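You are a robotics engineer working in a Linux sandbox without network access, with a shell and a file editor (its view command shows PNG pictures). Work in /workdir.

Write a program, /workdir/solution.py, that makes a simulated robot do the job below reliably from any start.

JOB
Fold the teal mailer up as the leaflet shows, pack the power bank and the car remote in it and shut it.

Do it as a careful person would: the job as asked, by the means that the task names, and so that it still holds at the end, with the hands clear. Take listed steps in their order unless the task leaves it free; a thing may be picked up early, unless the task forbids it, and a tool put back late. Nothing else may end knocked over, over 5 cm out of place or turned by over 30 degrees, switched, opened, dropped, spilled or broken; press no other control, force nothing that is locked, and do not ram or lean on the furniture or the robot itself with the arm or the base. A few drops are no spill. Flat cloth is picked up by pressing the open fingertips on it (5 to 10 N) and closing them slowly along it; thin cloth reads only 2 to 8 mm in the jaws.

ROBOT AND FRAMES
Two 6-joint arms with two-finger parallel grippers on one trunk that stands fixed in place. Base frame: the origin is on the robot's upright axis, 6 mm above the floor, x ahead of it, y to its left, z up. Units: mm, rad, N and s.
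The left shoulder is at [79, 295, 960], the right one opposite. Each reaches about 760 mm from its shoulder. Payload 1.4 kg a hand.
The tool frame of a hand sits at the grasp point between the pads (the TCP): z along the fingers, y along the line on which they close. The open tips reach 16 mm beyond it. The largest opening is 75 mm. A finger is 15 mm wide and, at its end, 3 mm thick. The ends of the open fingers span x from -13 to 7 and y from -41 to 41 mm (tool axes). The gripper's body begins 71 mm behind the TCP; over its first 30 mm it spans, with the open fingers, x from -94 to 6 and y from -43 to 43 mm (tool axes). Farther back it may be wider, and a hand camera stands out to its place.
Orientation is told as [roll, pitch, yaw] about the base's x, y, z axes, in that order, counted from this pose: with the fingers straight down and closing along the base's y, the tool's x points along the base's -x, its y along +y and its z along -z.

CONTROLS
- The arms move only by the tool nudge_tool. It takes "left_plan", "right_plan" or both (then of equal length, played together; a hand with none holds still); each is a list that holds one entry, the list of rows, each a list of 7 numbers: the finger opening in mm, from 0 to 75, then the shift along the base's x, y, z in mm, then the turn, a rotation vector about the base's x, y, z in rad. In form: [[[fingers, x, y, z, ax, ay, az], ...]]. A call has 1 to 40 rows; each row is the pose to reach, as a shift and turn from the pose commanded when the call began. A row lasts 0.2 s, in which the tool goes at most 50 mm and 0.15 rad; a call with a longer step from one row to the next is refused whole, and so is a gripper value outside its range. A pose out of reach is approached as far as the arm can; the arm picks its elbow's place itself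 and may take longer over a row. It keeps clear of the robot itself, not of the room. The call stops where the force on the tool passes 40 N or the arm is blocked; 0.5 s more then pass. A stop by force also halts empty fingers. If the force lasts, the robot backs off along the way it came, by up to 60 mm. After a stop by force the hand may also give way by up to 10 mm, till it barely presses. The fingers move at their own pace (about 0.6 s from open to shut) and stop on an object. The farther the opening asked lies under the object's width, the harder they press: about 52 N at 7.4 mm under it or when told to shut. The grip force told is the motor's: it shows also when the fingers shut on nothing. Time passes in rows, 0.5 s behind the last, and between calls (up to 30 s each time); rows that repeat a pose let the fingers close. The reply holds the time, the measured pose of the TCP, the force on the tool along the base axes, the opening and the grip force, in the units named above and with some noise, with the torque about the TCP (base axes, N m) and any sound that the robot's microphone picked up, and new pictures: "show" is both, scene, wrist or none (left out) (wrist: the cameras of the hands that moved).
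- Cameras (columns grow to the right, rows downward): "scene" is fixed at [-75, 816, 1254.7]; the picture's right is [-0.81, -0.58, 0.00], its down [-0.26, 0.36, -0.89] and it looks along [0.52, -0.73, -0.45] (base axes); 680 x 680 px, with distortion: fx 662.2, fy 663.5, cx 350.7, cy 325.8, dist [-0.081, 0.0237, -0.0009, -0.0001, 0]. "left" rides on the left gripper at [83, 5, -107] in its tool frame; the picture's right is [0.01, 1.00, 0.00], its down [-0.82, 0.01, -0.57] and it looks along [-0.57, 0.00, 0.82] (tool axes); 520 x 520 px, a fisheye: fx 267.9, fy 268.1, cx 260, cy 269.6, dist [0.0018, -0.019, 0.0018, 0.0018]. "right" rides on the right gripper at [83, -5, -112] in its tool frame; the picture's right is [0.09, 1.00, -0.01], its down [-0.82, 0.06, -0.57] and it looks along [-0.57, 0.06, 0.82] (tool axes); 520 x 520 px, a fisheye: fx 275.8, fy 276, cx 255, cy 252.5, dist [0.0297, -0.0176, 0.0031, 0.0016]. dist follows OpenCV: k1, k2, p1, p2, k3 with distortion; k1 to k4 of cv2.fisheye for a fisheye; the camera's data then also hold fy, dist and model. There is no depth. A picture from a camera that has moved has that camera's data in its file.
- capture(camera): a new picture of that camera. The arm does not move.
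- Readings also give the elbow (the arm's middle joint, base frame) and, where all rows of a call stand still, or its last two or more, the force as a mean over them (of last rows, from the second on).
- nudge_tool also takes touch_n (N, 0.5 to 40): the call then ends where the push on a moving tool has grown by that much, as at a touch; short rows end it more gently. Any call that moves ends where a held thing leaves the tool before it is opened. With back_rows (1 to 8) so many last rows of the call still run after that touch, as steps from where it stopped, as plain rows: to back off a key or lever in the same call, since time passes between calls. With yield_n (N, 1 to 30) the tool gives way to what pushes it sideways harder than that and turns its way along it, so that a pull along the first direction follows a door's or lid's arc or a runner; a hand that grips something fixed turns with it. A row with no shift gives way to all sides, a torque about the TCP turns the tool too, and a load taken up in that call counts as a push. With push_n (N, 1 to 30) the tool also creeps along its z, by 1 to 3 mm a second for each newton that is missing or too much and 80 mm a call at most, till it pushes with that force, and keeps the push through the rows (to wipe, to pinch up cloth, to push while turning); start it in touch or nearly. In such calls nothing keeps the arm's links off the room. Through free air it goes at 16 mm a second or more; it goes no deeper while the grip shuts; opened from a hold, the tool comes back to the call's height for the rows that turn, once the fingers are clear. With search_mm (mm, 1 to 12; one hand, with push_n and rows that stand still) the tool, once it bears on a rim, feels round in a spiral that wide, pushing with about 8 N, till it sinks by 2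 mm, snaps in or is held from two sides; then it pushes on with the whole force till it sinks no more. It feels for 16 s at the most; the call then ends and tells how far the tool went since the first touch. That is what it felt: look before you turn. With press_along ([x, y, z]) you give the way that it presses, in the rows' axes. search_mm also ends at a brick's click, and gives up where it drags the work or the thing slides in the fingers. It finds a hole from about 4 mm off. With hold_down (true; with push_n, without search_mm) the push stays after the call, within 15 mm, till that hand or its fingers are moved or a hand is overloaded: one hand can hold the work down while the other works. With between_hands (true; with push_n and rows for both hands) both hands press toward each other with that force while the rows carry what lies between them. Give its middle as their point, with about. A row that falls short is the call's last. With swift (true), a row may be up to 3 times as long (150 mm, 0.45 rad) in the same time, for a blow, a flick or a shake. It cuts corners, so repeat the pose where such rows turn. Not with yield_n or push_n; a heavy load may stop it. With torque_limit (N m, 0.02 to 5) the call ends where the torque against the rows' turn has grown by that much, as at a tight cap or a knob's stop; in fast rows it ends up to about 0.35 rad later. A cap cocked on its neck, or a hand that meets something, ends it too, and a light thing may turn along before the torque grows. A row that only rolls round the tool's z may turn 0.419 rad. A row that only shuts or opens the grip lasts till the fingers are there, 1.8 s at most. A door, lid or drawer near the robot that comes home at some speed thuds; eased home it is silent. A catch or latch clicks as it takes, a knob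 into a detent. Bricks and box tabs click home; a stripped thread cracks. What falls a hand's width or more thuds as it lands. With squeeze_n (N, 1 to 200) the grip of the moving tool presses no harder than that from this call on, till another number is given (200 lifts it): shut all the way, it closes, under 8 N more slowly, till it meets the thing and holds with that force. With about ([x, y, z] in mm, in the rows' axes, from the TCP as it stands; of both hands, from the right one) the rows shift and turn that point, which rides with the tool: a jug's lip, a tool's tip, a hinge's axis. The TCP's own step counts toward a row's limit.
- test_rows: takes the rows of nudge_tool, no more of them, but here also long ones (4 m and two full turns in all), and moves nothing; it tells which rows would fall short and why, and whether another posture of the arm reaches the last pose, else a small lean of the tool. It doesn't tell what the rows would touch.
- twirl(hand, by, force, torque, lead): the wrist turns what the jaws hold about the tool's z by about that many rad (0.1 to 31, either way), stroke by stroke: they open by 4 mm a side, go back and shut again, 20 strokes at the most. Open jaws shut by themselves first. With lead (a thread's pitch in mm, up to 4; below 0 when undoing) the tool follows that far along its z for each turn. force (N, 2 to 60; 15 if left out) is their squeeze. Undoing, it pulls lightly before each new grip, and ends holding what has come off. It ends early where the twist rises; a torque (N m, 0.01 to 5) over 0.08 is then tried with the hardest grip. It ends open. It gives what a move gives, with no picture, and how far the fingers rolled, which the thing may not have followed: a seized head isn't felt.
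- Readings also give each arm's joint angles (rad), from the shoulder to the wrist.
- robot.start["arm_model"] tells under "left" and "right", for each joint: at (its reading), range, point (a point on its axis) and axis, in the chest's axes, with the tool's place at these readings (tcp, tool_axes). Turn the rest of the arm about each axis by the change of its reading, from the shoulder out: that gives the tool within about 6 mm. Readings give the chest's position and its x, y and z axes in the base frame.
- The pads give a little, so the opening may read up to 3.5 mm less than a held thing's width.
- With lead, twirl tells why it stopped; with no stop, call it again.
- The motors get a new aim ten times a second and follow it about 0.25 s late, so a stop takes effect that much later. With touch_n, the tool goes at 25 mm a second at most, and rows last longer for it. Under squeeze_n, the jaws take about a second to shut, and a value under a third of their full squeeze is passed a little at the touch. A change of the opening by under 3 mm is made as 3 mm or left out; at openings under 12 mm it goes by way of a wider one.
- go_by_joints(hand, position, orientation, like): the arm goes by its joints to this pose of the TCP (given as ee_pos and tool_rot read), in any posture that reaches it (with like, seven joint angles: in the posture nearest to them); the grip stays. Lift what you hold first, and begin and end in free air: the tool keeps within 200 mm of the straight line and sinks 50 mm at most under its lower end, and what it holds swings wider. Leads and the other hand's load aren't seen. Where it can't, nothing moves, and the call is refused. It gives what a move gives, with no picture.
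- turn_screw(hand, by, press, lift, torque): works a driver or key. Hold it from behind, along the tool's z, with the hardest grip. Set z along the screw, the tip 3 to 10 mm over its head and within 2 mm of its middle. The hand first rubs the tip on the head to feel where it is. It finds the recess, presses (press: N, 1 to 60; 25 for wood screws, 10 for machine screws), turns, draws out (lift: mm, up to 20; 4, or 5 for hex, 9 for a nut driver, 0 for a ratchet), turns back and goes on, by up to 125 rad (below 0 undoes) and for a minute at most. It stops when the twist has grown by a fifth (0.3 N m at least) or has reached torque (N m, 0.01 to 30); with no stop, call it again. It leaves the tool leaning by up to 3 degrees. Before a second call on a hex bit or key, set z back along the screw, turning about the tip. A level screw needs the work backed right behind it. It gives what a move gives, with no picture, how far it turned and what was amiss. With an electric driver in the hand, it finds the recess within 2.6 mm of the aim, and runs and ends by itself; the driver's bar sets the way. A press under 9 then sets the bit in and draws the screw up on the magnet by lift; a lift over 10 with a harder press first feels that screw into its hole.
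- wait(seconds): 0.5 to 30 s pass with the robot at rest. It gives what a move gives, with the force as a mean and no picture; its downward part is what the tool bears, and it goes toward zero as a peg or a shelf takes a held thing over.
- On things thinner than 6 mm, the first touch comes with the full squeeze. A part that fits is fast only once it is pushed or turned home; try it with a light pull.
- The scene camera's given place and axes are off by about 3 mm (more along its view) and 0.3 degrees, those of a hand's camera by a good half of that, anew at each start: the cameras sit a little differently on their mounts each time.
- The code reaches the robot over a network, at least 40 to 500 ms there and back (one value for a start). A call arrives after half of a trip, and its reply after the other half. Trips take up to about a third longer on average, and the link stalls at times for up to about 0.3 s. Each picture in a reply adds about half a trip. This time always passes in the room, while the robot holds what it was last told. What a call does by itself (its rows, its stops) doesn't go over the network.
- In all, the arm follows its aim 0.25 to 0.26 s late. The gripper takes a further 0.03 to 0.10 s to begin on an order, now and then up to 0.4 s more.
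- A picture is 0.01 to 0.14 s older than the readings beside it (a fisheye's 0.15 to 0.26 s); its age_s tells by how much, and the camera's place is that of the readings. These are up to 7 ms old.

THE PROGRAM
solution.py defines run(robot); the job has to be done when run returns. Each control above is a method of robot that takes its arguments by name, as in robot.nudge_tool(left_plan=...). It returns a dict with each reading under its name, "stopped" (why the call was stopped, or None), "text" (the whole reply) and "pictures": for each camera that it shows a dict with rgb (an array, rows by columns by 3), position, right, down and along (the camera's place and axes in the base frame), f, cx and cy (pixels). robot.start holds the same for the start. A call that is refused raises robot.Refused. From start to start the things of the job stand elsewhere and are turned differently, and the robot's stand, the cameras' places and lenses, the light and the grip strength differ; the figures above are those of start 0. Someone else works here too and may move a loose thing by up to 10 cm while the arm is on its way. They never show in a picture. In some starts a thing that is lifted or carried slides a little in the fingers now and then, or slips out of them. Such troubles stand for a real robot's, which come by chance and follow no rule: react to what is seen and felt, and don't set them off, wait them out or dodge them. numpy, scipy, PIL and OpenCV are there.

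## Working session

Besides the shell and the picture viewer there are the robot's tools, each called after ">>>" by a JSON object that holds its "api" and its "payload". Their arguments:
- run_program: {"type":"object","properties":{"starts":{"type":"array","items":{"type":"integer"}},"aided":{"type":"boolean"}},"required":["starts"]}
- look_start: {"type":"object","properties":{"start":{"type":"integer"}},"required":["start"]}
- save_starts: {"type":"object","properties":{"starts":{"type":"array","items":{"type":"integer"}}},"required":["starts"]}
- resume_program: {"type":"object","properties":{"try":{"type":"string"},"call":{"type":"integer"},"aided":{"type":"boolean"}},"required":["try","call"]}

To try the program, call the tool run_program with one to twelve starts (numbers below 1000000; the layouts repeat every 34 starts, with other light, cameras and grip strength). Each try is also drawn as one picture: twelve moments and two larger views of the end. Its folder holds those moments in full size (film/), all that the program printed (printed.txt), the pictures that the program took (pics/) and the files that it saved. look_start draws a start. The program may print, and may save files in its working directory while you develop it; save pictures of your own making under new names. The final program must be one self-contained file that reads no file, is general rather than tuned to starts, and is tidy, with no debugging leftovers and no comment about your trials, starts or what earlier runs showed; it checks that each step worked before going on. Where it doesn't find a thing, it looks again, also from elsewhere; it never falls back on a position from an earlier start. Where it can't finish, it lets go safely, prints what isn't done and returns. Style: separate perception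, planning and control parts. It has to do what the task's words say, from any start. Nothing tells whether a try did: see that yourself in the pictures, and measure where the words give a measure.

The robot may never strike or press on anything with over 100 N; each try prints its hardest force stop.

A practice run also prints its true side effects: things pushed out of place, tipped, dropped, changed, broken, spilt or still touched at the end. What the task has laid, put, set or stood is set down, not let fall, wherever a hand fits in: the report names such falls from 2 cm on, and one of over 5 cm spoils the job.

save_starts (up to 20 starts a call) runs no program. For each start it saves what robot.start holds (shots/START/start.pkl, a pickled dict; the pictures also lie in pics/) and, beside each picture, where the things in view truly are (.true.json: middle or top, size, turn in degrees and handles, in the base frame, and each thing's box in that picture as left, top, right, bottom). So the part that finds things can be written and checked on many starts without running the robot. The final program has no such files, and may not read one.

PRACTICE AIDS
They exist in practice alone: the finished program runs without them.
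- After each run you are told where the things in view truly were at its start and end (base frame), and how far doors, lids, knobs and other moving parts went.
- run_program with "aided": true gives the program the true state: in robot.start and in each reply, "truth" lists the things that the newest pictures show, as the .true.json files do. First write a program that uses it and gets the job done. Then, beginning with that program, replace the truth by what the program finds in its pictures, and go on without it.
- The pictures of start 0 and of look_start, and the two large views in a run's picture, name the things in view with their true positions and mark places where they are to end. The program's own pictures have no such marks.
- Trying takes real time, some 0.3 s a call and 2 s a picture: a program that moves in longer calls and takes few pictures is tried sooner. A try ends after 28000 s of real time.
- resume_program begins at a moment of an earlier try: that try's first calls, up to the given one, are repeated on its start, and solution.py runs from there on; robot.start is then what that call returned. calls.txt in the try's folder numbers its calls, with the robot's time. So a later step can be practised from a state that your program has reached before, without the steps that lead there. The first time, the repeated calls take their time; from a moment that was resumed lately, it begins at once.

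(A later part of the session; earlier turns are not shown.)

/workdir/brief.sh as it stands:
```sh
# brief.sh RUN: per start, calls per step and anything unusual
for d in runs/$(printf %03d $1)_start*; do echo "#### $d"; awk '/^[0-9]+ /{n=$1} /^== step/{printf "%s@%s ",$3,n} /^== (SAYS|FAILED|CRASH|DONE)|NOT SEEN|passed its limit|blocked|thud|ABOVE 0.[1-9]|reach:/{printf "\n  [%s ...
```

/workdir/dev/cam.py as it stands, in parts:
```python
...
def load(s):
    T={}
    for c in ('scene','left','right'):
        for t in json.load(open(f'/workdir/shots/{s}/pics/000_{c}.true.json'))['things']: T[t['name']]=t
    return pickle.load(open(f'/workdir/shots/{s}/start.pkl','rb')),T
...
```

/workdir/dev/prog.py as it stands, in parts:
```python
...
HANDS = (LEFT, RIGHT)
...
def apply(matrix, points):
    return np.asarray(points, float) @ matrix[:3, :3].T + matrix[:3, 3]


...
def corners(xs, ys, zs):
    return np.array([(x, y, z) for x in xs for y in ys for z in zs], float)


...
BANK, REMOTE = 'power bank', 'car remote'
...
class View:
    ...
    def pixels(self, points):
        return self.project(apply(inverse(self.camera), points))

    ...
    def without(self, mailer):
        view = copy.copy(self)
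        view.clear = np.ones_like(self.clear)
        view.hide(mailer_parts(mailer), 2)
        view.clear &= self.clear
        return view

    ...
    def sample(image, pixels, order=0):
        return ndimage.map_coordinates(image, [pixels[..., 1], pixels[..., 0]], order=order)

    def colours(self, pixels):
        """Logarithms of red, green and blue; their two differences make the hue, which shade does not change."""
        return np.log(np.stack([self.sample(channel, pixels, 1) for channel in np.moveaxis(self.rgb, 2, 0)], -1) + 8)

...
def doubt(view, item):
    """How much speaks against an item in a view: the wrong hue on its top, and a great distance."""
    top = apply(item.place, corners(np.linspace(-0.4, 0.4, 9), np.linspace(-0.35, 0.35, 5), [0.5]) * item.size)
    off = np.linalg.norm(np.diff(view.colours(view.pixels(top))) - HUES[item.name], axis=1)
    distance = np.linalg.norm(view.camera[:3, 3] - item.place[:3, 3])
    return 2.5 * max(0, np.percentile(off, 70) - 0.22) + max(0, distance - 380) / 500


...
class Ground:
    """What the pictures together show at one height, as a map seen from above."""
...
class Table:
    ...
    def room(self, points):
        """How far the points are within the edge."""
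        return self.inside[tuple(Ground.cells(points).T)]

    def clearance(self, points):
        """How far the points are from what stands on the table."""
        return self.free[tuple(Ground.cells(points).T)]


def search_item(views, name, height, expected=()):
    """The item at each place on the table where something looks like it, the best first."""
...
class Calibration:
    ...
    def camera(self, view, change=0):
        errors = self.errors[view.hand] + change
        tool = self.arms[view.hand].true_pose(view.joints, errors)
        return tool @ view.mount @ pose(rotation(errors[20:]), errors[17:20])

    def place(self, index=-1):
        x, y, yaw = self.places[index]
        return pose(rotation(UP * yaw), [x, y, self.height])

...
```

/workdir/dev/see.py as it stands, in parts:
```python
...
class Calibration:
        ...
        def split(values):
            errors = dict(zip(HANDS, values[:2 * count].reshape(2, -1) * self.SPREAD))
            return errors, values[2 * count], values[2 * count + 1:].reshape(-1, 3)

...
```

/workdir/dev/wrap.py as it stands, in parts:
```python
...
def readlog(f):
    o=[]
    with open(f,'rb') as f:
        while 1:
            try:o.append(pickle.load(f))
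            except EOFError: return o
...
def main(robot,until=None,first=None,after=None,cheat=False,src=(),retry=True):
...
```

```bash
cd /workdir; cat src/d_perception.py src/e_eyes.py
```

```text
# ================================================================ perception

class View:
    """A hand camera's picture, with the state of the arm that took it."""

    def __init__(self, picture, hand, joints, read_pose):
        self.hand, self.joints = hand, joints
        self.focal = np.array([picture['f'], picture['fy']])
        self.centre = np.array([picture['cx'], picture['cy']]) + 0.7
        self.distortion = [*picture['dist'][::-1], 1]
        u, _, v = np.linalg.svd(np.array([picture['right'], picture['down'], picture['along']]).T)
        self.camera = pose(u @ v, picture['position'])
        self.mount = inverse(read_pose) @ self.camera
        self.rgb = cv2.GaussianBlur(picture['rgb'].astype(np.float32), (0, 0), 0.7)
        red, green, blue = np.moveaxis(self.rgb, 2, 0)
        self.strength = np.clip(green - red, -8, None)
        self.teal = ((green - red) / (green + red + 10) > 0.15) & (blue < 1.25 * green + 3) & (blue > 0.7 * green)
        self.clear = np.zeros(red.shape, np.uint8)
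        cv2.circle(self.clear, self.centre.astype(int), int(1.03 * self.focal[0]), 1, -1)

    def project(self, points):
        """Pixels of points given in the camera's axes."""
        radius = np.maximum(np.hypot(points[..., 0], points[..., 1]), 1e-9)
        angle = np.arctan2(radius, points[..., 2])
        scale = angle * np.polyval(self.distortion, np.minimum(angle, 1.3) ** 2) / radius
        return points[..., :2] * scale[..., None] * self.focal + self.centre

    def pixels(self, points):
        return self.project(apply(inverse(self.camera), points))

    def hide(self, parts, margin):
        """Rule out the pixels behind convex parts, given by their corners in the base frame."""
        for part in parts:
            points = apply(inverse(self.camera), filled(part))
            ahead = points[points[:, 2] > 0]
            if len(ahead):
                cv2.fillConvexPoly(self.clear, cv2.convexHull(self.project(ahead).astype(np.int32)), 0)
        self.clear = cv2.erode(self.clear, None, iterations=margin, borderValue=0)

    def without(self, mailer):
        view = copy.copy(self)
        view.clear = np.ones_like(self.clear)
        view.hide(mailer_parts(mailer), 2)
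        view.clear &= self.clear
        return view

    @staticmethod
    def sample(image, pixels, order=0):
        return ndimage.map_coordinates(image, [pixels[..., 1], pixels[..., 0]], order=order)

    def colours(self, pixels):
        """Logarithms of red, green and blue; their two differences make the hue, which shade does not change."""
        return np.log(np.stack([self.sample(channel, pixels, 1) for channel in np.moveaxis(self.rgb, 2, 0)], -1) + 8)

    def teal_ends(self, pixels, normals, reach):
        """How far along each normal the teal ends, and whether it ends within reach at all."""
        steps = np.arange(-reach - 2.5, reach + 2.51, 0.5)
        line = pixels[:, None] + normals[:, None] * steps[:, None]
        strength, teal, clear = (np.lib.stride_tricks.sliding_window_view(self.sample(image, line, order), 11, axis=1)
                                 for image, order in ((self.strength, 1), (self.teal, 0), (self.clear, 0)))
        ends = teal[..., 1] & ~teal[..., 6:].all(axis=2) & (clear[..., 0] & clear[..., -1] > 0)
        drop = (strength[..., 4] - strength[..., 6]) * ends
        best = np.arange(len(pixels)), (drop * np.exp(-0.5 * (steps[5:-5] / reach) ** 2)).argmax(axis=1)
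        window = strength[best]
        window[:, 5:] = np.minimum.accumulate(window[:, 5:], axis=1)
        share = (window.mean(axis=1) - window[:, -1]) / np.maximum(window[:, 0] - window[:, -1], 1)
        return steps[5:-5][best[1]] + 5.5 * (np.clip(share, 0.2, 0.8) - 0.43), drop[best] > 2.5

    def match_rims(self, mailer, reach, chosen=slice(None)):
        """Pair the rim points that should show, as outline or as a brown cut edge, with where the teal ends."""
        placed = inverse(self.camera) @ unfold(mailer)
        owners, points, along, outward, creased = (
            values[chosen] for values in (BLANK.rim_owners, BLANK.rim, BLANK.along, BLANK.outward, BLANK.creased))
        to_eye = np.linalg.inv(placed)[owners, :3, 3] - points
        distance = np.linalg.norm(to_eye, axis=1, keepdims=True)
        aside = np.cross(along, to_eye) * np.sign(to_eye[:, 2:] + 1e-9)
        aside /= np.linalg.norm(aside, axis=1, keepdims=True)
        points = points + CARD / 2 * np.where(creased[:, None], aside, np.sign(to_eye[:, 2:]) * UP)
        seen = carried(placed, owners, points)
        pixel = carried(placed, owners, points + aside * distance / self.focal[0]) - seen
        unhidden = BLANK.first_hit(placed, seen) > 1 - 2 / distance[:, 0]
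        outline = np.all([np.isinf(BLANK.first_hit(placed, seen + pixel * far)) for far in (3, 7, 11)], axis=0)
        cut_shows = ~creased & (CARD * (to_eye * outward).sum(axis=1) * self.focal[0] > 1.2 * distance[:, 0] ** 2)
        pixels = self.project(seen)
        tangents = self.project(carried(placed, owners, points + along)) - pixels
        normals = tangents[:, ::-1] * [1, -1] / (np.linalg.norm(tangents, axis=1, keepdims=True) + 1e-9)
        normals *= np.sign(((self.project(seen + pixel) - pixels) * normals).sum(axis=1, keepdims=True))
        due = unhidden & (outline | cut_shows & (reach < 10)) & (self.sample(self.clear, pixels) > 0)
        offsets, found = self.teal_ends(pixels[due], normals[due], reach)
        ends = pixels[due] + normals[due] * offsets[:, None]
        return Matches(owners[due][found], points[due][found], ends[found], normals[due][found], due.sum())

    def match_outline(self, item, reach):
        """Pair points of an item's outline with where, coming from outside, the background's colour ends."""
        placed, hull = inverse(self.camera) @ item.place @ np.diag([*item.size, 1]), item_hull(item)
        seen = apply(placed, hull)
        ring = hull[cv2.convexHull((seen[:, :2] / np.maximum(seen[:, 2:], 1)).astype(np.float32), returnPoints=False)[:, 0]]
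        sides = np.roll(ring, -1, axis=0) - ring
        lengths = np.linalg.norm(sides * item.size, axis=1)
        stations = np.interp(np.arange(0, lengths.sum(), 4), np.r_[0, np.cumsum(lengths)], range(len(ring) + 1))
        points = ring[stations.astype(int)] + sides[stations.astype(int)] * (stations % 1)[:, None]
        pixels = self.project(apply(placed, points))
        tangents = self.project(apply(placed, points + 0.01 * sides[stations.astype(int)])) - pixels
        normals = tangents[:, ::-1] * [1, -1] / (np.linalg.norm(tangents, axis=1, keepdims=True) + 1e-12)
        steps = np.arange(reach + 2, -reach - 2.01, -0.25)
        line = pixels[:, None] + normals[:, None] * steps[:, None]
        colours = self.colours(line)
        colours -= colours[:, :1]
        change = np.hypot(np.expm1(colours).mean(axis=2), 1.4 * np.linalg.norm(np.diff(colours), axis=2))
        change = np.maximum.accumulate(change, axis=1)
        offsets = steps[:-6][(change[:, 6:] - change[:, :-6]).argmax(axis=1)]
        due = self.sample(self.clear, line).all(axis=1)
        found = due & (change[:, -1] > 0.2)
        ends = pixels + normals * offsets[:, None]
        return Matches(np.zeros(found.sum(), int), points[found], ends[found], normals[found], due.sum())

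    def rim_errors(self, placed, matches):
        pixels = self.pixels(carried(placed, matches.owners, matches.points))
        return ((pixels - matches.pixels) * matches.normals).sum(axis=1)


Matches = namedtuple('Matches', 'owners points pixels normals due')

# How far an item on a level surface may be off: in place, in turn, and in the share of its size.
LYING = (10, 10, 0.3, 0.002, 0.002, 0.3, 0.04)


def robust_step(errors, spread, pull, scale):
    """A Gauss-Newton step under a Cauchy loss and a Gaussian prior centred on `pull`, and its covariance."""
    size = len(spread)
    base = errors(np.zeros(size))
    jacobian = np.array([(errors(change) - base) * 1e3 for change in np.diag(spread) * 1e-3]).T
    step = np.zeros(size)
    for _ in range(8):
        weighted = jacobian.T / (1 + ((base + jacobian @ step) / scale) ** 2) / (2 * scale) ** 2
        covariance = np.linalg.inv(weighted @ jacobian + np.eye(size))
        step = covariance @ (pull / spread - weighted @ base)
    return step * spread, covariance * np.outer(spread, spread)


def fit_mailer(views, expected, spread, loose, reaches):
    """Fit the mailer's place and its `loose` creases to the pictures.

    Gives the mailer, the covariance of its place, and how many rim points were found of how many were due.
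    """
    def changed(step):
        bent = {name: mailer.angles[name] + by for name, by in zip(loose, step[6:])}
        return Mailer(displaced(mailer.place, step), {**mailer.angles, **bent})

    def errors(step):
        placed = unfold(changed(step))
        return np.concatenate([view.rim_errors(placed, found) for view, found in zip(views, matches)])

    mailer, spread = expected, np.array([*spread, *loose.values()], float)
    for reach in reaches:
        matches = [view.match_rims(mailer, reach) for view in views]
        pull = [*difference(expected.place, mailer.place), *(expected.angles[name] - mailer.angles[name] for name in loose)]
        step, covariance = robust_step(errors, spread, np.array(pull), 0.2 * reach)
        mailer = changed(step)
    found = (np.abs(errors(np.zeros(len(spread)))) < 1.5).sum()
    return mailer, covariance[:6, :6], found, sum(some.due for some in matches)


def search_crease(views, mailer, crease, low, likely, high):
    """The mailer with one crease at the angle, within a range, at which most of the rims beyond it are found."""
    chosen = np.array([hangs_on(name, crease) for name in PANELS])[BLANK.rim_owners]
    angles = np.arange(low, high + 1, 3.0)
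    trials = [Mailer(mailer.place, {**mailer.angles, crease: angle}) for angle in angles]
    scores = [sum(len(some.owners) - 0.35 * some.due for some in (view.match_rims(trial, 3, chosen) for view in views))
              for trial in trials]
    return trials[int(np.argmax(ndimage.gaussian_filter1d(scores, 0.8) - 0.04 * np.abs(angles - likely)))]


def search_place(views, angles, height, yaws):
    """Rough place of a mailer of known shape: where, layer by layer, most of it falls on teal."""
    cell, half, layer = 5, 60, 30
    xs, ys = np.arange(-150, 1000, cell), np.arange(-700, 700, cell)
    points = carried(unfold(Mailer(np.eye(4), angles)), BLANK.face_owners, BLANK.face)
    levels = np.round(points[:, 2] / layer) * layer
    evidence = {}
    for level in np.unique(levels):
        grid = np.stack(np.meshgrid(xs, ys, [height + level]), -1)[:, :, 0]
        evidence[level] = sum(view.sample(view.clear * (2 * view.teal.astype(np.float32) - 1), view.pixels(grid))
                              for view in views)
    best = -np.inf, None
    for yaw in yaws:
        cells, total = np.round((points @ rz(yaw).T)[:, :2] / cell).astype(int) + half, 0
        for level, seen in evidence.items():
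            shape = np.zeros((2 * half + 1, 2 * half + 1), np.float32)
            np.add.at(shape, tuple(cells[np.abs(points[:, 2] - level) < 4].T[::-1]), 1 if level == 0 else layer / 8)
            total = total + cv2.matchTemplate(seen, shape, cv2.TM_CCORR)
        _, score, _, (column, row) = cv2.minMaxLoc(total)
        if score > best[0]:
            best = score, pose(rz(yaw), [xs[column + half], ys[row + half], height])
    return best[1]


def covered_area(view, mailer):
    """How much of the open box's floor is covered by things of another hue than the card."""
    placed = inverse(view.camera) @ unfold(mailer)
    floor = apply(placed[0], corners(np.arange(-76, 77, 2), np.arange(-46, 47, 2), [16]))
    floor = view.project(floor[BLANK.first_hit(placed, floor) > 1])
    card = view.project(carried(placed, BLANK.face_owners, BLANK.face))
    card = card[view.sample(view.teal & view.clear, card) > 0]
    hues = np.moveaxis(np.diff(np.log(view.rgb + 4)), 2, 0)
    odd = np.linalg.norm([view.sample(hue, floor) - np.median(view.sample(hue, card)) for hue in hues], axis=0) > 0.22
    return 4 * (odd & (view.sample(view.clear, floor) > 0)).sum()


def teal_above(view, place):
    """The share of teal in the space just over the box, which is empty once the lid is down."""
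    view = view.without(Mailer(place, SHUT))
    pixels = view.pixels(apply(place, corners(range(-70, 71, 4), range(-44, 21, 4), WALL + np.arange(4, 25, 2))))
    return view.sample(view.teal & view.clear, pixels).sum() / max(1, view.sample(view.clear, pixels).sum())


def doubt(view, item):
    """How much speaks against an item in a view: the wrong hue on its top, and a great distance."""
    top = apply(item.place, corners(np.linspace(-0.4, 0.4, 9), np.linspace(-0.35, 0.35, 5), [0.5]) * item.size)
    off = np.linalg.norm(np.diff(view.colours(view.pixels(top))) - HUES[item.name], axis=1)
    distance = np.linalg.norm(view.camera[:3, 3] - item.place[:3, 3])
    return 2.5 * max(0, np.percentile(off, 70) - 0.22) + max(0, distance - 380) / 500


def fit_item(views, expected, spread, reaches):
    """Fit an item's place and size to the pictures; gives it with a measure of the fit, which is 1 at best."""
    def changed(step):
        return Item(item.name, item.place @ pose(rotation(step[3:6]), step[:3]), item.size * [1 + step[6], 1 + step[6], 1])

    def errors(step):
        _, place, size = changed(step)
        return np.concatenate([view.rim_errors((place * [*size, 1])[None], found) for view, found in zip(views, matches)])

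    item = expected
    for reach in reaches:
        matches = [view.match_outline(item, reach) for view in views]
        pull = [*difference(inverse(item.place) @ expected.place, np.eye(4)), expected.size[0] / item.size[0] - 1]
        item = changed(robust_step(errors, np.array(spread, float), np.array(pull), 0.25 * reach)[0])
    share = (np.abs(errors(np.zeros(7))) < 1.8).sum() / max(35, sum(some.due for some in matches))
    return item, share - 3 * max(0, abs(item.size[0] / USUAL_SIZES[item.name][0] - 1) - 0.09) - doubt(views[0], item)


class Ground:
    """What the pictures together show at one height, as a map seen from above."""

    CELL = 4
    PLACES = np.stack(np.meshgrid(np.arange(60, 900, CELL), np.arange(-740, 741, CELL), [0], indexing='ij'), -1)[:, :, 0]

    def __init__(self, views, height):
        self.places, layers = self.PLACES + UP * height, []
        for view in views:
            pixels, rays = view.pixels(self.places).astype(np.float32), view.camera[:3, 3] - self.places
            colour = np.log(cv2.remap(view.rgb, pixels, None, cv2.INTER_LINEAR) + 8)
            colour[(view.sample(view.clear, pixels) == 0) | (rays[..., 2] < 0.4 * np.linalg.norm(rays, axis=2))] = np.nan
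            layers.append(np.dstack([colour, np.linalg.norm(np.gradient(colour, axis=(0, 1)), axis=(0, 3))]))
        layers = np.sort(layers, axis=0)
        median = np.take_along_axis(layers, (np.isfinite(layers).sum(axis=0, keepdims=True) - 1) // 2, 0)[0]
        self.colour, self.roughness = median[..., :3], median[..., 3]

    @classmethod
    def cells(cls, points):
        cells = np.round((points - cls.PLACES[0, 0])[..., :2] / cls.CELL)
        return np.clip(cells, 0, np.array(cls.PLACES.shape[:2]) - 1).astype(int)

    @classmethod
    def hull(cls, cells):
        """The mask of the cells' convex hull."""
        hull = cv2.convexHull(np.ascontiguousarray(cells[:, ::-1], np.int32))
        return cv2.fillConvexPoly(np.zeros(cls.PLACES.shape[:2], np.uint8), hull, 1) > 0

    @classmethod
    def distance(cls, mask, border=False):
        """For each cell, how far it is from the mask; with `border`, all beyond the map belongs to the mask."""
        return ndimage.distance_transform_edt(~np.pad(mask, 1, constant_values=border))[1:-1, 1:-1] * cls.CELL

    def spots(self):
        """Rough places of the small things that are much darker or bluer than what lies around them."""
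        red, _, blue = np.moveaxis(np.where(np.isnan(self.colour), np.nanmedian(self.colour, axis=(0, 1)), self.colour), 2, 0)
        levels = [np.clip(45 * level, 0, 255).astype(np.uint8) for level in (red, red - blue + 3)]
        oddness = np.max([(cv2.medianBlur(level, 41) - level.astype(float)) / 45 for level in levels], axis=0)
        for least in (0.4, 0.25, 0.15):
            labels, count = ndimage.label(ndimage.binary_opening(ndimage.binary_fill_holes(oddness > least), iterations=2))
            for label in range(1, count + 1):
                spot = self.places[labels == label]
                if 1000 < len(spot) * self.CELL ** 2 < 9000:
                    yield pose(rz(bearing(np.linalg.eigh(np.cov(spot.T))[1][:, -1])), spot.mean(axis=0))


class Table:
    """Where the table's top ends and what stands on it, apart from the given convex parts."""

    def __init__(self, ground, parts):
        covered = np.any([ground.hull(ground.cells(part)) for part in parts], axis=0)
        away, hue, smooth = ground.distance(covered), np.diff(ground.colour), ground.roughness < 0.025
        plain = smooth & (np.linalg.norm(hue - np.median(hue[smooth & (away < 100)], axis=0), axis=2) < 0.13)
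        labels, count = ndimage.label(ground.distance(~ndimage.binary_fill_holes(plain)) > 20)
        shares = np.bincount(labels[(labels > 0) & (away < 100)], minlength=count + 1)
        if not shares.any():
            raise NotSeen('the table top is not to be seen')
        bare = ground.distance(shares[labels] > 0.25 * shares.max()) <= 24
        top = ground.hull(np.argwhere(bare))
        taken = ground.distance(~top | ndimage.binary_fill_holes(bare | (away < 30))) > 24
        self.inside, self.free = ground.distance(~top, True), ground.distance(taken, True) - 24

    def room(self, points):
        """How far the points are within the edge."""
        return self.inside[tuple(Ground.cells(points).T)]

    def clearance(self, points):
        """How far the points are from what stands on the table."""
        return self.free[tuple(Ground.cells(points).T)]


def search_item(views, name, height, expected=()):
    """The item at each place on the table where something looks like it, the best first."""
    found = []
    for place in (*expected, *Ground(views, height).spots()):
        seeing = [view for view in views if view.sample(view.clear, view.pixels(place[None, :3, 3]))[0]]
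        nearest = sorted(seeing, key=lambda view: np.linalg.norm(view.camera[:3, 3] - place[:3, 3]))[:3]
        if nearest:
            found.append(fit_item(nearest, Item(name, place, USUAL_SIZES[name]), LYING, (10, 8, 6, 4, 3, 3)))
    return sorted(found, key=lambda fit: -fit[1])


class Calibration:
    """The arms' and cameras' errors, the table's height and the blank's places, adjusted to sightings of the blank."""

    SPREAD = np.array([0.015] * 3 + [0.05, 0.015, 0.06] + [0.015, 0.015, 0.01, 0.003, 0.005]
                      + [6, 4, 3, 0.008, 0.015, 0.01] + [2, 2, 3] + [0.005] * 3)
    SLACK = np.diag([0.4] * 3 + [0.002] * 3) ** 2

    def __init__(self, arms, height):
        self.arms, self.height = arms, height
        self.errors = {hand: np.zeros(len(self.SPREAD)) for hand in HANDS}
        self.places, self.sightings, self.covariance = [], [], None

    def camera(self, view, change=0):
        errors = self.errors[view.hand] + change
        tool = self.arms[view.hand].true_pose(view.joints, errors)
        return tool @ view.mount @ pose(rotation(errors[20:]), errors[17:20])

    def place(self, index=-1):
        x, y, yaw = self.places[index]
        return pose(rotation(UP * yaw), [x, y, self.height])

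    def add(self, view, place, covariance, touched):
        """Take in where a view shows the blank. It gets a new place if it was touched or the old one does not fit."""
        lever = np.eye(6)
        lever[:3, 3:] = np.cross(np.eye(3), place[:3, 3] - view.camera[:3, 3]).T
        weight = np.linalg.cholesky(np.linalg.inv(covariance + lever @ self.SLACK @ lever.T)).T
        sighting = view, inverse(view.camera) @ place, weight
        if touched or self.surprise(sighting) > 80:
            self.places.append(np.array([*place[:2, 3], np.radians(bearing(place[:, 0]))]))
        self.sightings.append((*sighting, len(self.places) - 1))
        for _ in range(2):
            self.adjust()

    def linearised(self, view, seen, weight, index):
        """A sighting's weighted misfit, and its derivatives by all that is adjusted."""
        count = len(self.SPREAD)
        misfit, *varied = (difference(self.camera(view, change) @ seen, self.place(index))
                           for change in [0, *np.diag(self.SPREAD) * 1e-3])
        jacobian = np.zeros((6, 2 * count + 1 + 3 * len(self.places)))
        jacobian[:, HANDS.index(view.hand) * count + np.arange(count)] = (varied - misfit).T * 1e3
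        jacobian[[2, 0, 1, 5], 2 * count + np.array([0, 3 * index + 1, 3 * index + 2, 3 * index + 3])] = -1
        return weight @ misfit, weight @ jacobian

    def surprise(self, sighting):
        """By how much a sighting's squared misfit would fall if the blank had been moved."""
        misfit, jacobian = self.linearised(*sighting, len(self.places) - 1)
        still, free = jacobian @ self.covariance @ jacobian.T + np.eye(6), jacobian[:, -3:] * [100, 100, 1]
        return misfit @ (np.linalg.inv(still) - np.linalg.inv(still + free @ free.T)) @ misfit

    def adjust(self):
        count = 2 * len(self.SPREAD)
        pull = -np.concatenate([self.errors[hand] / self.SPREAD for hand in HANDS] + [np.zeros(1 + 3 * len(self.places))])
        information = np.diag(np.where(np.arange(len(pull)) < count, 1, 1e-6))
        for sighting in self.sightings:
            misfit, jacobian = self.linearised(*sighting)
            weighted = jacobian.T / np.sqrt(1 + (misfit / 2) ** 2)
            information += weighted @ jacobian
            pull -= weighted @ misfit
        self.covariance = np.linalg.inv(information)
        step = self.covariance @ pull
        for hand, change in zip(HANDS, step[:count].reshape(2, -1)):
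            self.errors[hand] = self.arms[hand].errors = self.errors[hand] + change * self.SPREAD
        self.height += step[count]
        self.places = list(self.places + step[count + 1:].reshape(-1, 3))
class Eyes:
    """Takes pictures with the hands' cameras and keeps what they have shown."""

    FREE, ON_TABLE = (30, 30, 30, 0.1, 0.1, 0.1), (15, 15, 1, 0.004, 0.004, 0.1)
    WIDE, CLOSE = (24, 24, 16, 12, 8, 5, 3, 3, 2), (8, 6, 4, 3, 3, 2)
    USUAL_TABLE = 740.0

    def __init__(self, rig):
        self.rig = rig
        self.calibration = Calibration(rig.arms, self.USUAL_TABLE)
        self.mailer, self.table, self.items = None, None, {}
        self.touched, self.locked, self.worked = True, set(), {}

    @property
    def surface(self):
        return self.calibration.height - CARD / 2

    def view(self, hand):
        rig = self.rig
        picture = rig.picture(hand)
        view = View(picture, hand, rig.joints(hand), rig.read_pose(hand))
        view.camera = self.calibration.camera(view)
        parts = [apply(rig.true_pose(each), part) for each in HANDS
                 for part in gripper_parts(rig.opening(each)) + (wrist_parts() if each != hand else [])]
        for each in HANDS:
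            _, shoulder, elbow, wrist = rig.arms[each].forward(rig.joints(each))[1][:4]
            parts += [(corners(*[(-45, 45)] * 3) + np.array(link)[:, None]).reshape(-1, 3)
                      for link in ((shoulder, elbow), (elbow, wrist)) if each != hand]
        view.hide(parts, 6)
        return view

    def sight_blank(self, view):
        """Look for the flat blank and, if it is in view, improve the calibration by it."""
        calibration = self.calibration
        for anew in (False, True)[self.mailer is None:]:
            place = search_place([view], FLAT, calibration.height, range(0, 360, 4)) if anew else self.mailer.place
            mailer, covariance, found, due = fit_mailer([view], Mailer(place, FLAT), self.FREE, {}, self.WIDE)
            if found > max(80, 0.7 * due):
                calibration.add(view, mailer.place, covariance, self.touched)
                self.mailer, self.touched = Mailer(calibration.place(), FLAT), False
                return True
        return False

    def expect(self, worked):
        """Take note of the least, the likely and the greatest angle at which creases will be found next."""
        self.worked = {name: limits for name, limits in {**self.worked, **worked}.items() if name not in self.locked}

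    def follow_mailer(self, views):
        """Find the mailer again, and the angles of the creases that were worked on."""
        height, worked = self.calibration.height, self.worked
        likely = {**self.mailer.angles, **{name: limits[1] for name, limits in worked.items()}}
        loose = {name: 12 if name in worked else 6 if abs(likely[name]) > 8 else 1
                 for name in list(PANELS)[1:] if name not in self.locked}
        for anew, angles in itertools.product((False, True), (likely, self.mailer.angles)):
            place = search_place(views, angles, height, range(0, 360, 4)) if anew else self.mailer.place
            mailer = fit_mailer(views, Mailer(place, angles), self.ON_TABLE, loose, self.WIDE)[0]._replace(angles=angles)
            for name in filter(worked.get, PANELS):
                mailer = search_crease(views, mailer, name, *worked[name])
            mailer, _, found, due = fit_mailer(views, mailer, self.ON_TABLE, loose, self.CLOSE)
            if found > max(50, 0.6 * due):
                self.mailer, self.worked = Mailer(levelled(mailer.place, height), mailer.angles), {}
                return True
        return False

    def lock(self, angles):
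        """Take note of creases that can no longer move."""
        self.mailer = Mailer(self.mailer.place, {**self.mailer.angles, **angles})
        self.locked |= set(angles)
        self.expect({})

    def sight_item(self, views, name, least=0.6):
        """Look for an item on the table; `least` is how well it must fit the pictures."""
        views = [view.without(self.mailer) for view in views]
        expected = [self.items[name].place] if name in self.items else []
        for item, fit in search_item(views, name, self.surface + USUAL_SIZES[name][2] / 2, expected):
            among_others = self.table.clearance(item.place[:3, 3]) < 0
            if fit > (0.75 if among_others else least) and self.table.room(item.place[:3, 3]) > 0:
                self.items[name] = item
                return True
        return False

    def map_table(self, views):
        """Find the items and the free table in pictures that were taken while the calibration went on."""
        for view in views:
            view.camera = self.calibration.camera(view)
        ground = Ground([view.without(self.mailer) for view in views], self.surface)
        self.table = Table(ground, mailer_parts(self.mailer))
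        for name in USUAL_SIZES:
            self.sight_item(views, name)
        self.table = Table(ground, mailer_parts(self.mailer) + [
            apply(item.place, item_hull(item) * item.size) for item in self.items.values()])
```

View /workdir/runs/097_start979490/film.png

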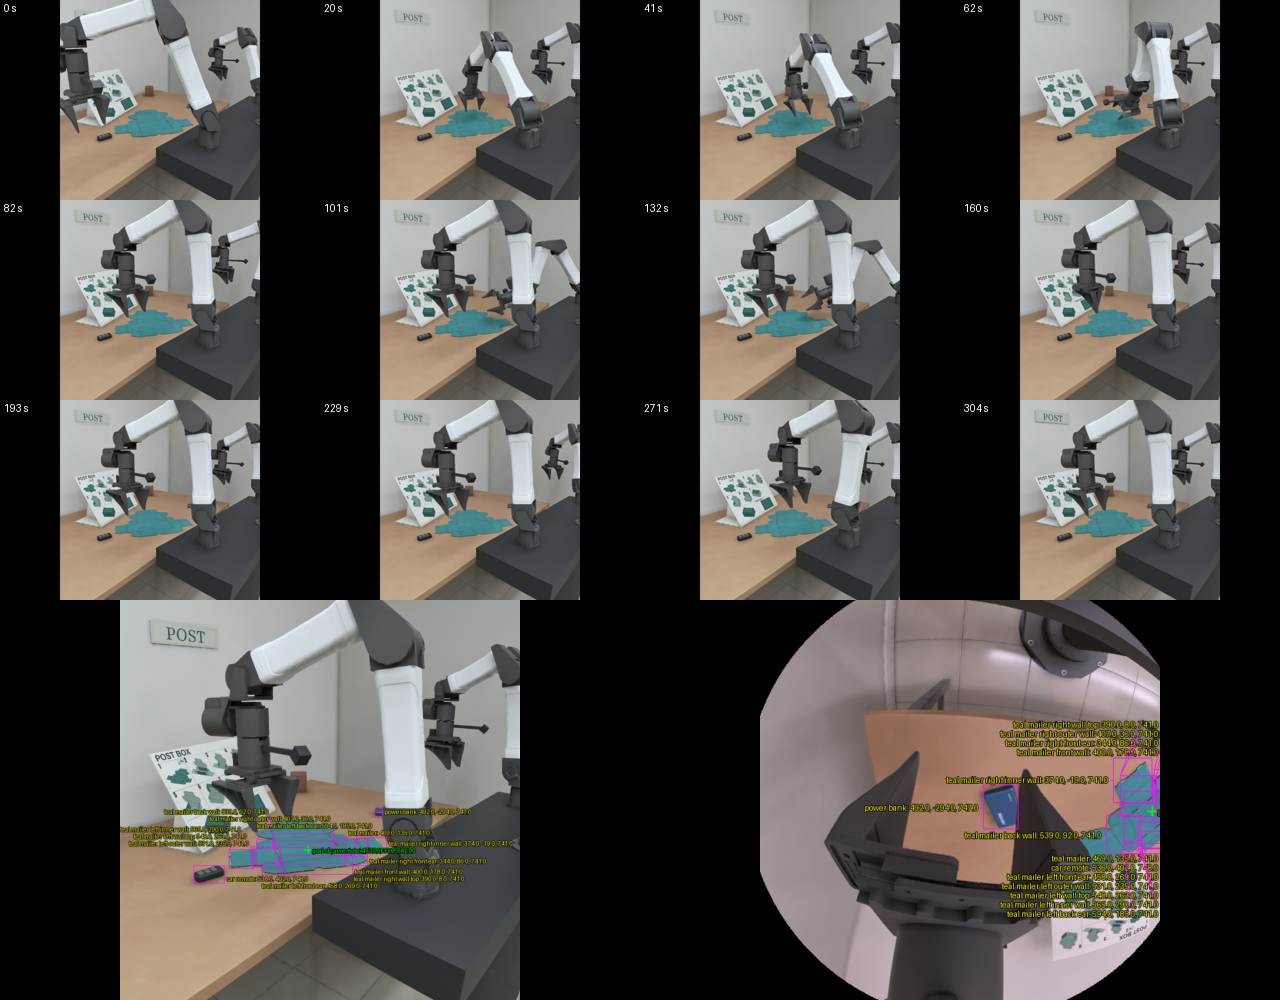

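```bash
cd /workdir && cat > solution.py <<'E'
import sys; sys.path.insert(0,'/workdir/dev')
from wrap import main
def run(robot): main(robot)
E
ls dev | tr '\n' ' '
```

```text
__pycache__ cal.pkl cal0.py cam.py ctl.py dbg.py draw.py exp.py exp52.py exp60.py flat.py gap.py lib.py mock.py mont.py prog.py see.py steps.py sub.py t1.py t10.py t11.py t12.py t13.py t14.py t15.py t16.py t17.py t2.py t3.py t4.py t5.py t6.py t7.py t8.py t9.py truecal.py v1.py v2.py wrap.py 
```

>>> {"api": "run_program", "payload": {"starts": [979490,758606], "aided": true}}

```text
start 979490: the program ran to its end; ended at 294 s after 164 calls; force stops 0; side effects: none; picture: runs/098_start979490/film.png
truly, at the start (base frame, mm): teal mailer middle [469.0, 135.0, 741.0], turned -122.0 degrees; power bank middle [492.0, -294.0, 747.0], turned 32.0 degrees; teal mailer inside top [473.0, 133.0, 742.0], turned -122.0 degrees; car remote middle [536.0, 402.0, 748.0], turned 82.0 degrees; teal mailer left front ear middle [458.0, 269.0, 741.0], turned to -0.0 degrees (shut 90.0, open 0.0)
truly, at the end (base frame, mm): teal mailer middle [469.0, 135.0, 741.0], turned -122.0 degrees; power bank middle [492.0, -294.0, 747.0], turned 32.0 degrees; teal mailer inside top [473.0, 133.0, 742.0], turned -122.0 degrees; car remote middle [536.0, 402.0, 748.0], turned 82.0 degrees; teal mailer left front ear middle [458.0, 269.0, 741.0], turned to -0.0 degrees (shut 90.0, open 0.0); teal mailer front wall middle [400.0, 178.0, 741.0], turned to 0.0 degrees (shut 90.0, open 0.0); teal mailer left outer wall middle [531.0, 235.0, 741.0], turned to -0.0 degrees (shut 90.0, open 0.0); teal mailer left wall top middle [548.0, 263.0, 741.0], turned to 0.0 degrees (shut 90.0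, open 0.0); teal mailer left inner wall middle [565.0, 290.0, 741.0], turned to 0.0 degrees (shut 90.0, open 0.0); teal mailer right front ear middle [344.0, 86.0, 741.0], turned to -0.0 degrees (shut 90.0, open 0.0); teal mailer left back ear middle [594.0, 185.0, 741.0], turned to 0.0 degrees (shut 90.0, open 0.0); teal mailer right outer wall middle [407.0, 36.0, 741.0], turned to -0.0 degrees (shut 90.0, open 0.0); teal mailer right inner wall middle [374.0, -19.0, 741.0], turned to 0.0 degrees (shut 90.0, open 0.0); teal mailer back wall middle [539.0, 92.0, 741.0], turned to -0.0 degrees (shut 90.0, open 0.0); teal mailer right wall top middle [390.0, 8.0, 741.0], turned to 0.0 degrees (shut 90.0, open 0.0)
truly, parts that move: teal mailer left front ear turns from 90 (shut) to 0 (open) degrees: -0 at the start, -0 to -0 on the way, -0 at the end; teal mailer front wall turns from 90 (shut) to 0 (open) degrees: 0 at the start, 0 to 0 on the way, 0 at the end; teal mailer left outer wall turns from 90 (shut) to 0 (open) degrees: -0 at the start, -0 to -0 on the way, -0 at the end; teal mailer left wall top turns from 90 (shut) to 0 (open) degrees: 0 at the start, 0 to 0 on the way, 0 at the end; teal mailer left inner wall turns from 90 (shut) to 0 (open) degrees: 0 at the start, 0 to 0 on the way, 0 at the end; teal mailer right front ear turns from 90 (shut) to 0 (open) degrees: -0 at the start, -0 to -0 on the way, -0 at the end; teal mailer left back ear turns from 90 (shut) to 0 (open) degrees: 0 at the start, 0 to 0 on the way, 0 at the end; teal mailer right outer wall turns from 90 (shut) to 0 (open) degrees: -0 at the start, -0 to -0 on the way, -0 at the end

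start 758606: the program ran to its end; ended at 757 s after 389 calls; force stops 0; side effects: none; picture: runs/098_start758606/film.png
truly, at the start (base frame, mm): teal mailer middle [319.0, -45.0, 746.0], turned -87.0 degrees; power bank middle [333.0, -458.0, 753.0], turned 61.0 degrees; teal mailer inside top [323.0, -44.0, 748.0], turned -87.0 degrees; car remote middle [396.0, 190.0, 753.0], turned -18.0 degrees; teal mailer left front ear middle [233.0, 59.0, 746.0], turned to -0.0 degrees (shut 90.0, open 0.0); teal mailer left outer wall middle [312.0, 73.0, 746.0], turned to -0.0 degrees (shut 90.0, open 0.0); teal mailer left wall top middle [311.0, 105.0, 746.0], turned to 0.0 degrees (shut 90.0, open 0.0); teal mailer right inner wall middle [329.0, -226.0, 746.0], turned to 0.0 degrees (shut 90.0, open 0.0); teal mailer left inner wall middle [309.0, 137.0, 746.0], turned to 0.0 degrees (shut 90.0, open 0.0); teal mailer right wall top middle [327.0, -194.0, 746.0], turned to 0.0 degrees (shut 90.0, open 0.0); teal mailer front wall middle [238.0, -49.0, 746.0], turned to 0.0 degrees (shut 90.0, open 0.0); teal mailer right outer wall middle [325.0, -162.0, 746.0], turned to -0.0 degrees (shut 90.0, open 0.0); teal mailer left back ear middle [393.0, 67.0, 746.0], turned to 0.0 degrees (shut 90.0, open 0.0); teal mailer right back ear middle [405.0, -148.0, 746.0], turned to 0.0 degrees (shut 90.0, open 0.0); teal mailer back wall middle [400.0, -40.0, 746.0], turned to -0.0 degrees (shut 90.0, open 0.0); teal mailer right front ear middle [245.0, -157.0, 746.0], turned to -0.0 degrees (shut 90.0, open 0.0)
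truly, at the end (base frame, mm): teal mailer middle [428.0, 14.0, 746.0], turned -96.0 degrees; teal mailer left wall top middle [436.0, 99.0, 805.0], turned to 80.9 degrees (shut 90.0, open 0.0); teal mailer left outer wall middle [437.0, 102.0, 775.0], turned to 89.6 degrees (shut 90.0, open 0.0); teal mailer left inner wall middle [436.0, 95.0, 777.0], turned to 98.3 degrees (shut 90.0, open 0.0); teal mailer right wall top middle [419.0, -71.0, 805.0], turned to 79.7 degrees (shut 90.0, open 0.0); teal mailer right outer wall middle [419.0, -74.0, 775.0], turned to 89.6 degrees (shut 90.0, open 0.0); teal mailer right inner wall middle [419.0, -67.0, 777.0], turned to 99.4 degrees (shut 90.0, open 0.0); teal mailer front wall middle [375.0, 20.0, 775.0], turned to 89.1 degrees (shut 90.0, open 0.0); teal mailer lid middle [428.0, 14.0, 802.0], turned to 91.3 degrees (shut 90.0, open 0.0)
truly, parts that move: teal mailer left front ear turns from 90 (shut) to 0 (open) degrees: -0 at the start, -67.2 to 161.3 on the way, 89.5 at the end; teal mailer left outer wall turns from 90 (shut) to 0 (open) degrees: -0 at the start, -0 to 90.5 on the way, 89.6 at the end; teal mailer left wall top turns from 90 (shut) to 0 (open) degrees: 0 at the start, 0 to 98.6 on the way, 80.9 at the end; teal mailer right inner wall turns from 90 (shut) to 0 (open) degrees: 0 at the start, 0 to 111.7 on the way, 99.4 at the end; teal mailer left inner wall turns from 90 (shut) to 0 (open) degrees: 0 at the start, 0 to 107.6 on the way, 98.3 at the end; teal mailer right wall top turns from 90 (shut) to 0 (open) degrees: 0 at the start, 0 to 98.2 on the way, 79.7 at the end; teal mailer front wall turns from 90 (shut) to 0 (open) degrees: 0 at the start, 0 to 157.8 on the way, 89.1 at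 the end; teal mailer right outer wall turns from 90 (shut) to 0 (open) degrees: -0 at the start, -0 to 90.5 on the way, 89.6 at the end
```

```bash
cd /workdir && bash brief.sh 98; grep ITEM runs/098_start979490/log.txt; cat > dev/t18.py <<'E'
import sys; sys.path.insert(0,'/workdir/dev')
from wrap import *
np.set_printoptions(precision=2)
d='/workdir/runs/098_start979490/'
job=pickle.load(open(glob.glob(d+'state_1_*')[0],'rb'))[0]; e=job.eyes
K=readlog(d+'keep.pkl')
for k in K[:3]:
    views=[v.without(e.mailer) for v in k[4]]
    print(k[0],len(views))
    for it,f in search_item(views,BANK,e.surface+8)[:6]:
        p=it.place[:3,3]
        v=sorted([v for v in views if v.sample(v.clear,v.pixels(p[None]))[0]],key=lambda v:np.linalg.norm(v.camera[:3,3]-p))[0]
        top=apply(it.place, corners(np.linspace(-0.4, 0.4, 9), np.linspace(-0.35, 0.35, 5), [0.5]) * it.size)
        print('  ',p,it.size,'fit %.2f doubt %.2f'%(f,doubt(v,it)),np.median(np.diff(v.colours(v.pixels(top))),axis=0),'room',e.table.room(p),'clear',e.table.clearance(p))
g=Ground([v.without(e.mailer) for v in K[0][4]],e.surface)
im=np.nan_to_num(np.exp(g.colour)-8).clip(0,255).astype(np.uint8)
a=im.copy(); a[e.table.inside<=0]//=3; a[e.table.free<0,0]=255
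cv2.imwrite('/workdir/pics/g.png',cv2.resize(np.vstack([im[::-1,::-1],a[::-1,::-1]])[...,::-1],None,fx=2,fy=2))
E
python3 dev/t18.py
```

```text
#### runs/098_start758606
0@ 1@60 
  [71]    ITEM car remote NOT SEEN ([449.0, 132.0, 753.0], -21.0, [72.0, 36.0, 16.0], 0)
2@88 3@101 4@138 5@149 6@169 7@223 8@272 9@315 10@362 11@368 
  [389] == DONE
#### runs/098_start979490
0@ 
  [84]    ITEM power bank NOT SEEN ([492.0, -294.0, 747.0], 32.0, [99.0, 58.0, 16.0], 0)
1@84 
  [106]    ITEM power bank NOT SEEN ([492.0, -294.0, 747.0], 32.0, [99.0, 58.0, 16.0], 0)
  [106] == SAYS Trying again, as the power bank is not to be seen
  [135]    ITEM power bank NOT SEEN ([492.0, -294.0, 747.0], 32.0, [99.0, 58.0, 16.0], 0)
  [135] == SAYS Trying again, as the power bank is not to be seen
  [164]    ITEM power bank NOT SEEN ([492.0, -294.0, 747.0], 32.0, [99.0, 58.0, 16.0], 0)
  [164] == FAILED NotSeen the power bank is not to be seen
   ITEM power bank NOT SEEN ([492.0, -294.0, 747.0], 32.0, [99.0, 58.0, 16.0], 0)
   ITEM car remote [534.  400.3] -99 [69.7 34.9] ([536.0, 402.0, 748.0], 82.0, [68.0, 34.0, 17.0], 0)
   ITEM power bank NOT SEEN ([492.0, -294.0, 747.0], 32.0, [99.0, 58.0, 16.0], 0)
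   ITEM power bank NOT SEEN ([492.0, -294.0, 747.0], 32.0, [99.0, 58.0, 16.0], 0)
   ITEM power bank NOT SEEN ([492.0, -294.0, 747.0], 32.0, [99.0, 58.0, 16.0], 0)
survey 40
   [ 488.05 -298.68  748.21] [97.6  57.29 16.  ] fit 0.93 doubt 0.00 [0.37 0.39] room 0.0 clear 388.0
   [ 488.05 -298.65  748.2 ] [97.61 57.3  16.  ] fit 0.93 doubt 0.00 [0.37 0.39] room 0.0 clear 388.0
   [203.01 648.18 748.16] [84.49 49.59 16.  ] fit -0.02 doubt 0.54 [ 0.06 -0.06] room 0.0 clear 72.0
   [710.95 348.21 748.26] [92.27 54.16 16.  ] fit -0.15 doubt 0.47 [ 0.06 -0.01] room 28.844410203711913 clear -24.0
   [106.06 149.3  748.19] [93.02 54.6  16.  ] fit -0.15 doubt 0.31 [0.08 0.04] room 0.0 clear 28.0
   [711.52 348.26 748.25] [93.31 54.77 16.  ] fit -0.16 doubt 0.47 [ 0.06 -0.01] room 28.844410203711913 clear -24.0
item 8
   [ 488.51 -298.46  748.06] [98.03 57.54 16.  ] fit 1.00 doubt 0.00 [0.37 0.39] room 0.0 clear 388.0
   [ 488.51 -298.47  748.06] [98.03 57.54 16.  ] fit 1.00 doubt 0.00 [0.37 0.39] room 0.0 clear 388.0
   [ 488.51 -298.46  748.06] [98.03 57.54 16.  ] fit 1.00 doubt 0.00 [0.37 0.39] room 0.0 clear 388.0
   [ 125.27 -387.66  748.18] [92.63 54.37 16.  ] fit 0.04 doubt 0.51 [-0.05  0.09] room 0.0 clear 44.0
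   [174.74 203.15 748.18] [94.1  55.23 16.  ] fit 0.04 doubt 0.50 [ 0.06 -0.01] room 0.0 clear 96.0
   [174.74 203.53 748.18] [94.12 55.25 16.  ] fit 0.03 doubt 0.50 [ 0.06 -0.01] room 0.0 clear 96.0
follow 2
   [ 486.91 -299.55  748.21] [96.42 56.59 16.  ] fit 0.36 doubt 0.64 [0.3  0.24] room 0.0 clear 388.0
   [ 486.88 -299.6   748.2 ] [96.53 56.66 16.  ] fit 0.36 doubt 0.64 [0.3  0.24] room 0.0 clear 388.0
   [ 486.91 -299.62  748.21] [96.46 56.62 16.  ] fit 0.36 doubt 0.64 [0.3  0.24] room 0.0 clear 388.0
   [247.46 148.33 748.18] [93.73 55.02 16.  ] fit -0.20 doubt 0.65 [-0.07  0.03] room 0.0 clear 168.0
   [ 281.96 -222.79  748.18] [91.86 53.92 16.  ] fit -0.33 doubt 0.98 [ 0.04 -0.05] room 0.0 clear 200.0
   [ 282.74 -232.77  748.18] [92.02 54.01 16.  ] fit -0.34 doubt 1.00 [ 0.04 -0.05] room 0.0 clear 204.0
```

View /workdir/pics/g.png

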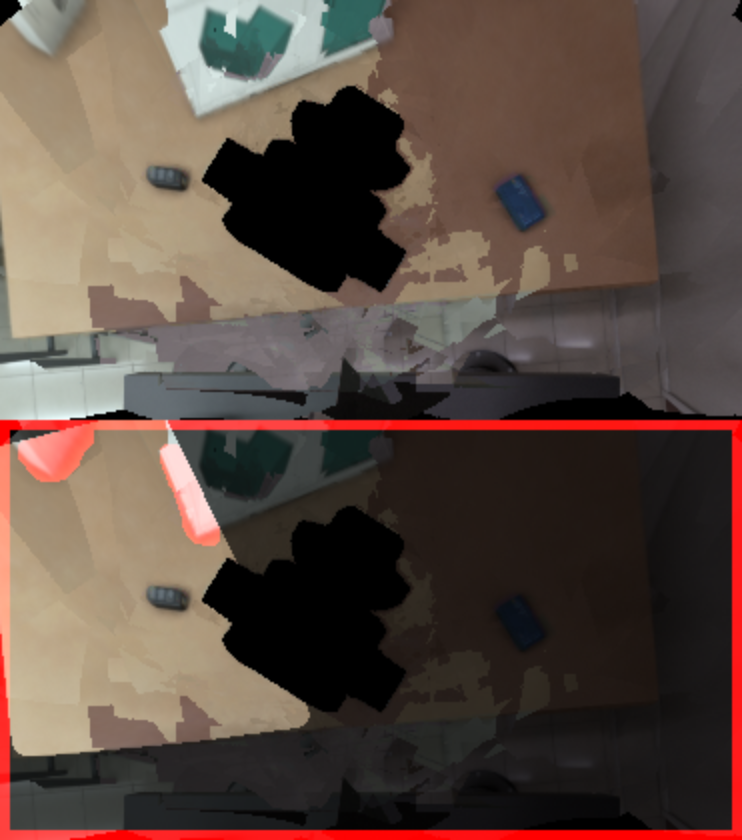

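```bash
cd /workdir && cat > dev/t19.py <<'E'
import sys; sys.path.insert(0,'/workdir/dev')
from wrap import *
import json
from multiprocessing import Pool
np.set_printoptions(precision=2)
dirs={}
for d in sorted(glob.glob('/workdir/runs/0[6-9]*_start*')):
    if len(glob.glob(d+'/pics/*_left.png'))>15 and len(glob.glob(d+'/pics/*_right.png'))>15: dirs.setdefault(d.split('start')[-1],d)
def one(d):
    o=[]
    for h in HANDS:
        fs=sorted(glob.glob(d+'/pics/*_%s.png'%h))[:20]
        ims=np.array([cv2.GaussianBlur(cv2.imread(f)[...,::-1].astype(np.float32),(0,0),.7) for f in fs])
        grip=np.median(ims[:,470:510,230:290].mean(axis=(1,2)),axis=0)
        c=ims[6:18,100:330,60:460].reshape(-1,3); r,g,b=c.T; q=(g-r)/(g+r+10)
        m=(q>.1)&(g>30); 
        o.append((d.split('start')[-1],h[0],*np.diff(np.log(grip)),grip.mean(),*np.percentile(q[m],(5,50)),*np.percentile((b/np.maximum(g,1))[m],(2,50,98)),np.median(g[m])))
    return o
with Pool(6) as p: R=sum(p.map(one,list(dirs.values())),[])
A=np.array([r[2:] for r in R]); print(len(R)); print('grip g/r b/g level | q5 q50 | b/g 2 50 98 | g')
for q in (0,5,50,95,100): print(q,np.percentile(A,q,axis=0))
print(np.corrcoef(A[:,0],A[:,4])[0,1],np.corrcoef(A[:,1],A[:,6])[0,1],A.std(axis=0))
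for r in R:
    if r[0]=='979490': print(r[:2],np.array(r[2:]))
print(np.sort(np.linalg.norm(A[::2,:2]-A[1::2,:2],axis=1)))
E
python3 dev/t19.py
```

```text
136
grip g/r b/g level | q5 q50 | b/g 2 50 98 | g
0 [-0.23 -0.24 28.43  0.13  0.2   0.79  0.84  0.85 69.72]
5 [ -0.13  -0.18  33.4    0.17   0.21   0.84   0.89   0.9  100.04]
50 [ -0.05  -0.08  44.21   0.2    0.26   0.93   0.98   1.   120.24]
95 [  0.03   0.02  62.97   0.24   0.32   1.02   1.08   1.14 145.88]
100 [  0.13   0.03 100.88   0.25   0.33   1.05   1.11   1.41 179.59]
0.5825297292717381 0.7864203720011674 [ 0.05  0.06 10.14  0.02  0.03  0.05  0.06  0.1  16.03]
('979490', 'l') [  0.06  -0.04  55.23   0.17   0.32   0.94   1.04   1.05 134.6 ]
('979490', 'r') [-0.08  0.03 28.43  0.23  0.32  1.    1.11  1.13 69.72]
[0.01 0.02 0.02 0.03 0.03 0.03 0.03 0.03 0.03 0.04 0.04 0.04 0.04 0.04 0.04 0.04 0.05 0.05 0.05 0.05 0.05 0.05 0.05 0.05 0.05 0.06 0.06 0.06 0.06 0.06 0.07 0.07 0.07 0.07 0.07 0.07 0.08 0.09 0.09
 0.09 0.09 0.09 0.09 0.1  0.1  0.1  0.1  0.1  0.11 0.11 0.11 0.12 0.12 0.12 0.12 0.13 0.13 0.13 0.14 0.15 0.15 0.16 0.16 0.17 0.18 0.2  0.21 0.22]
```

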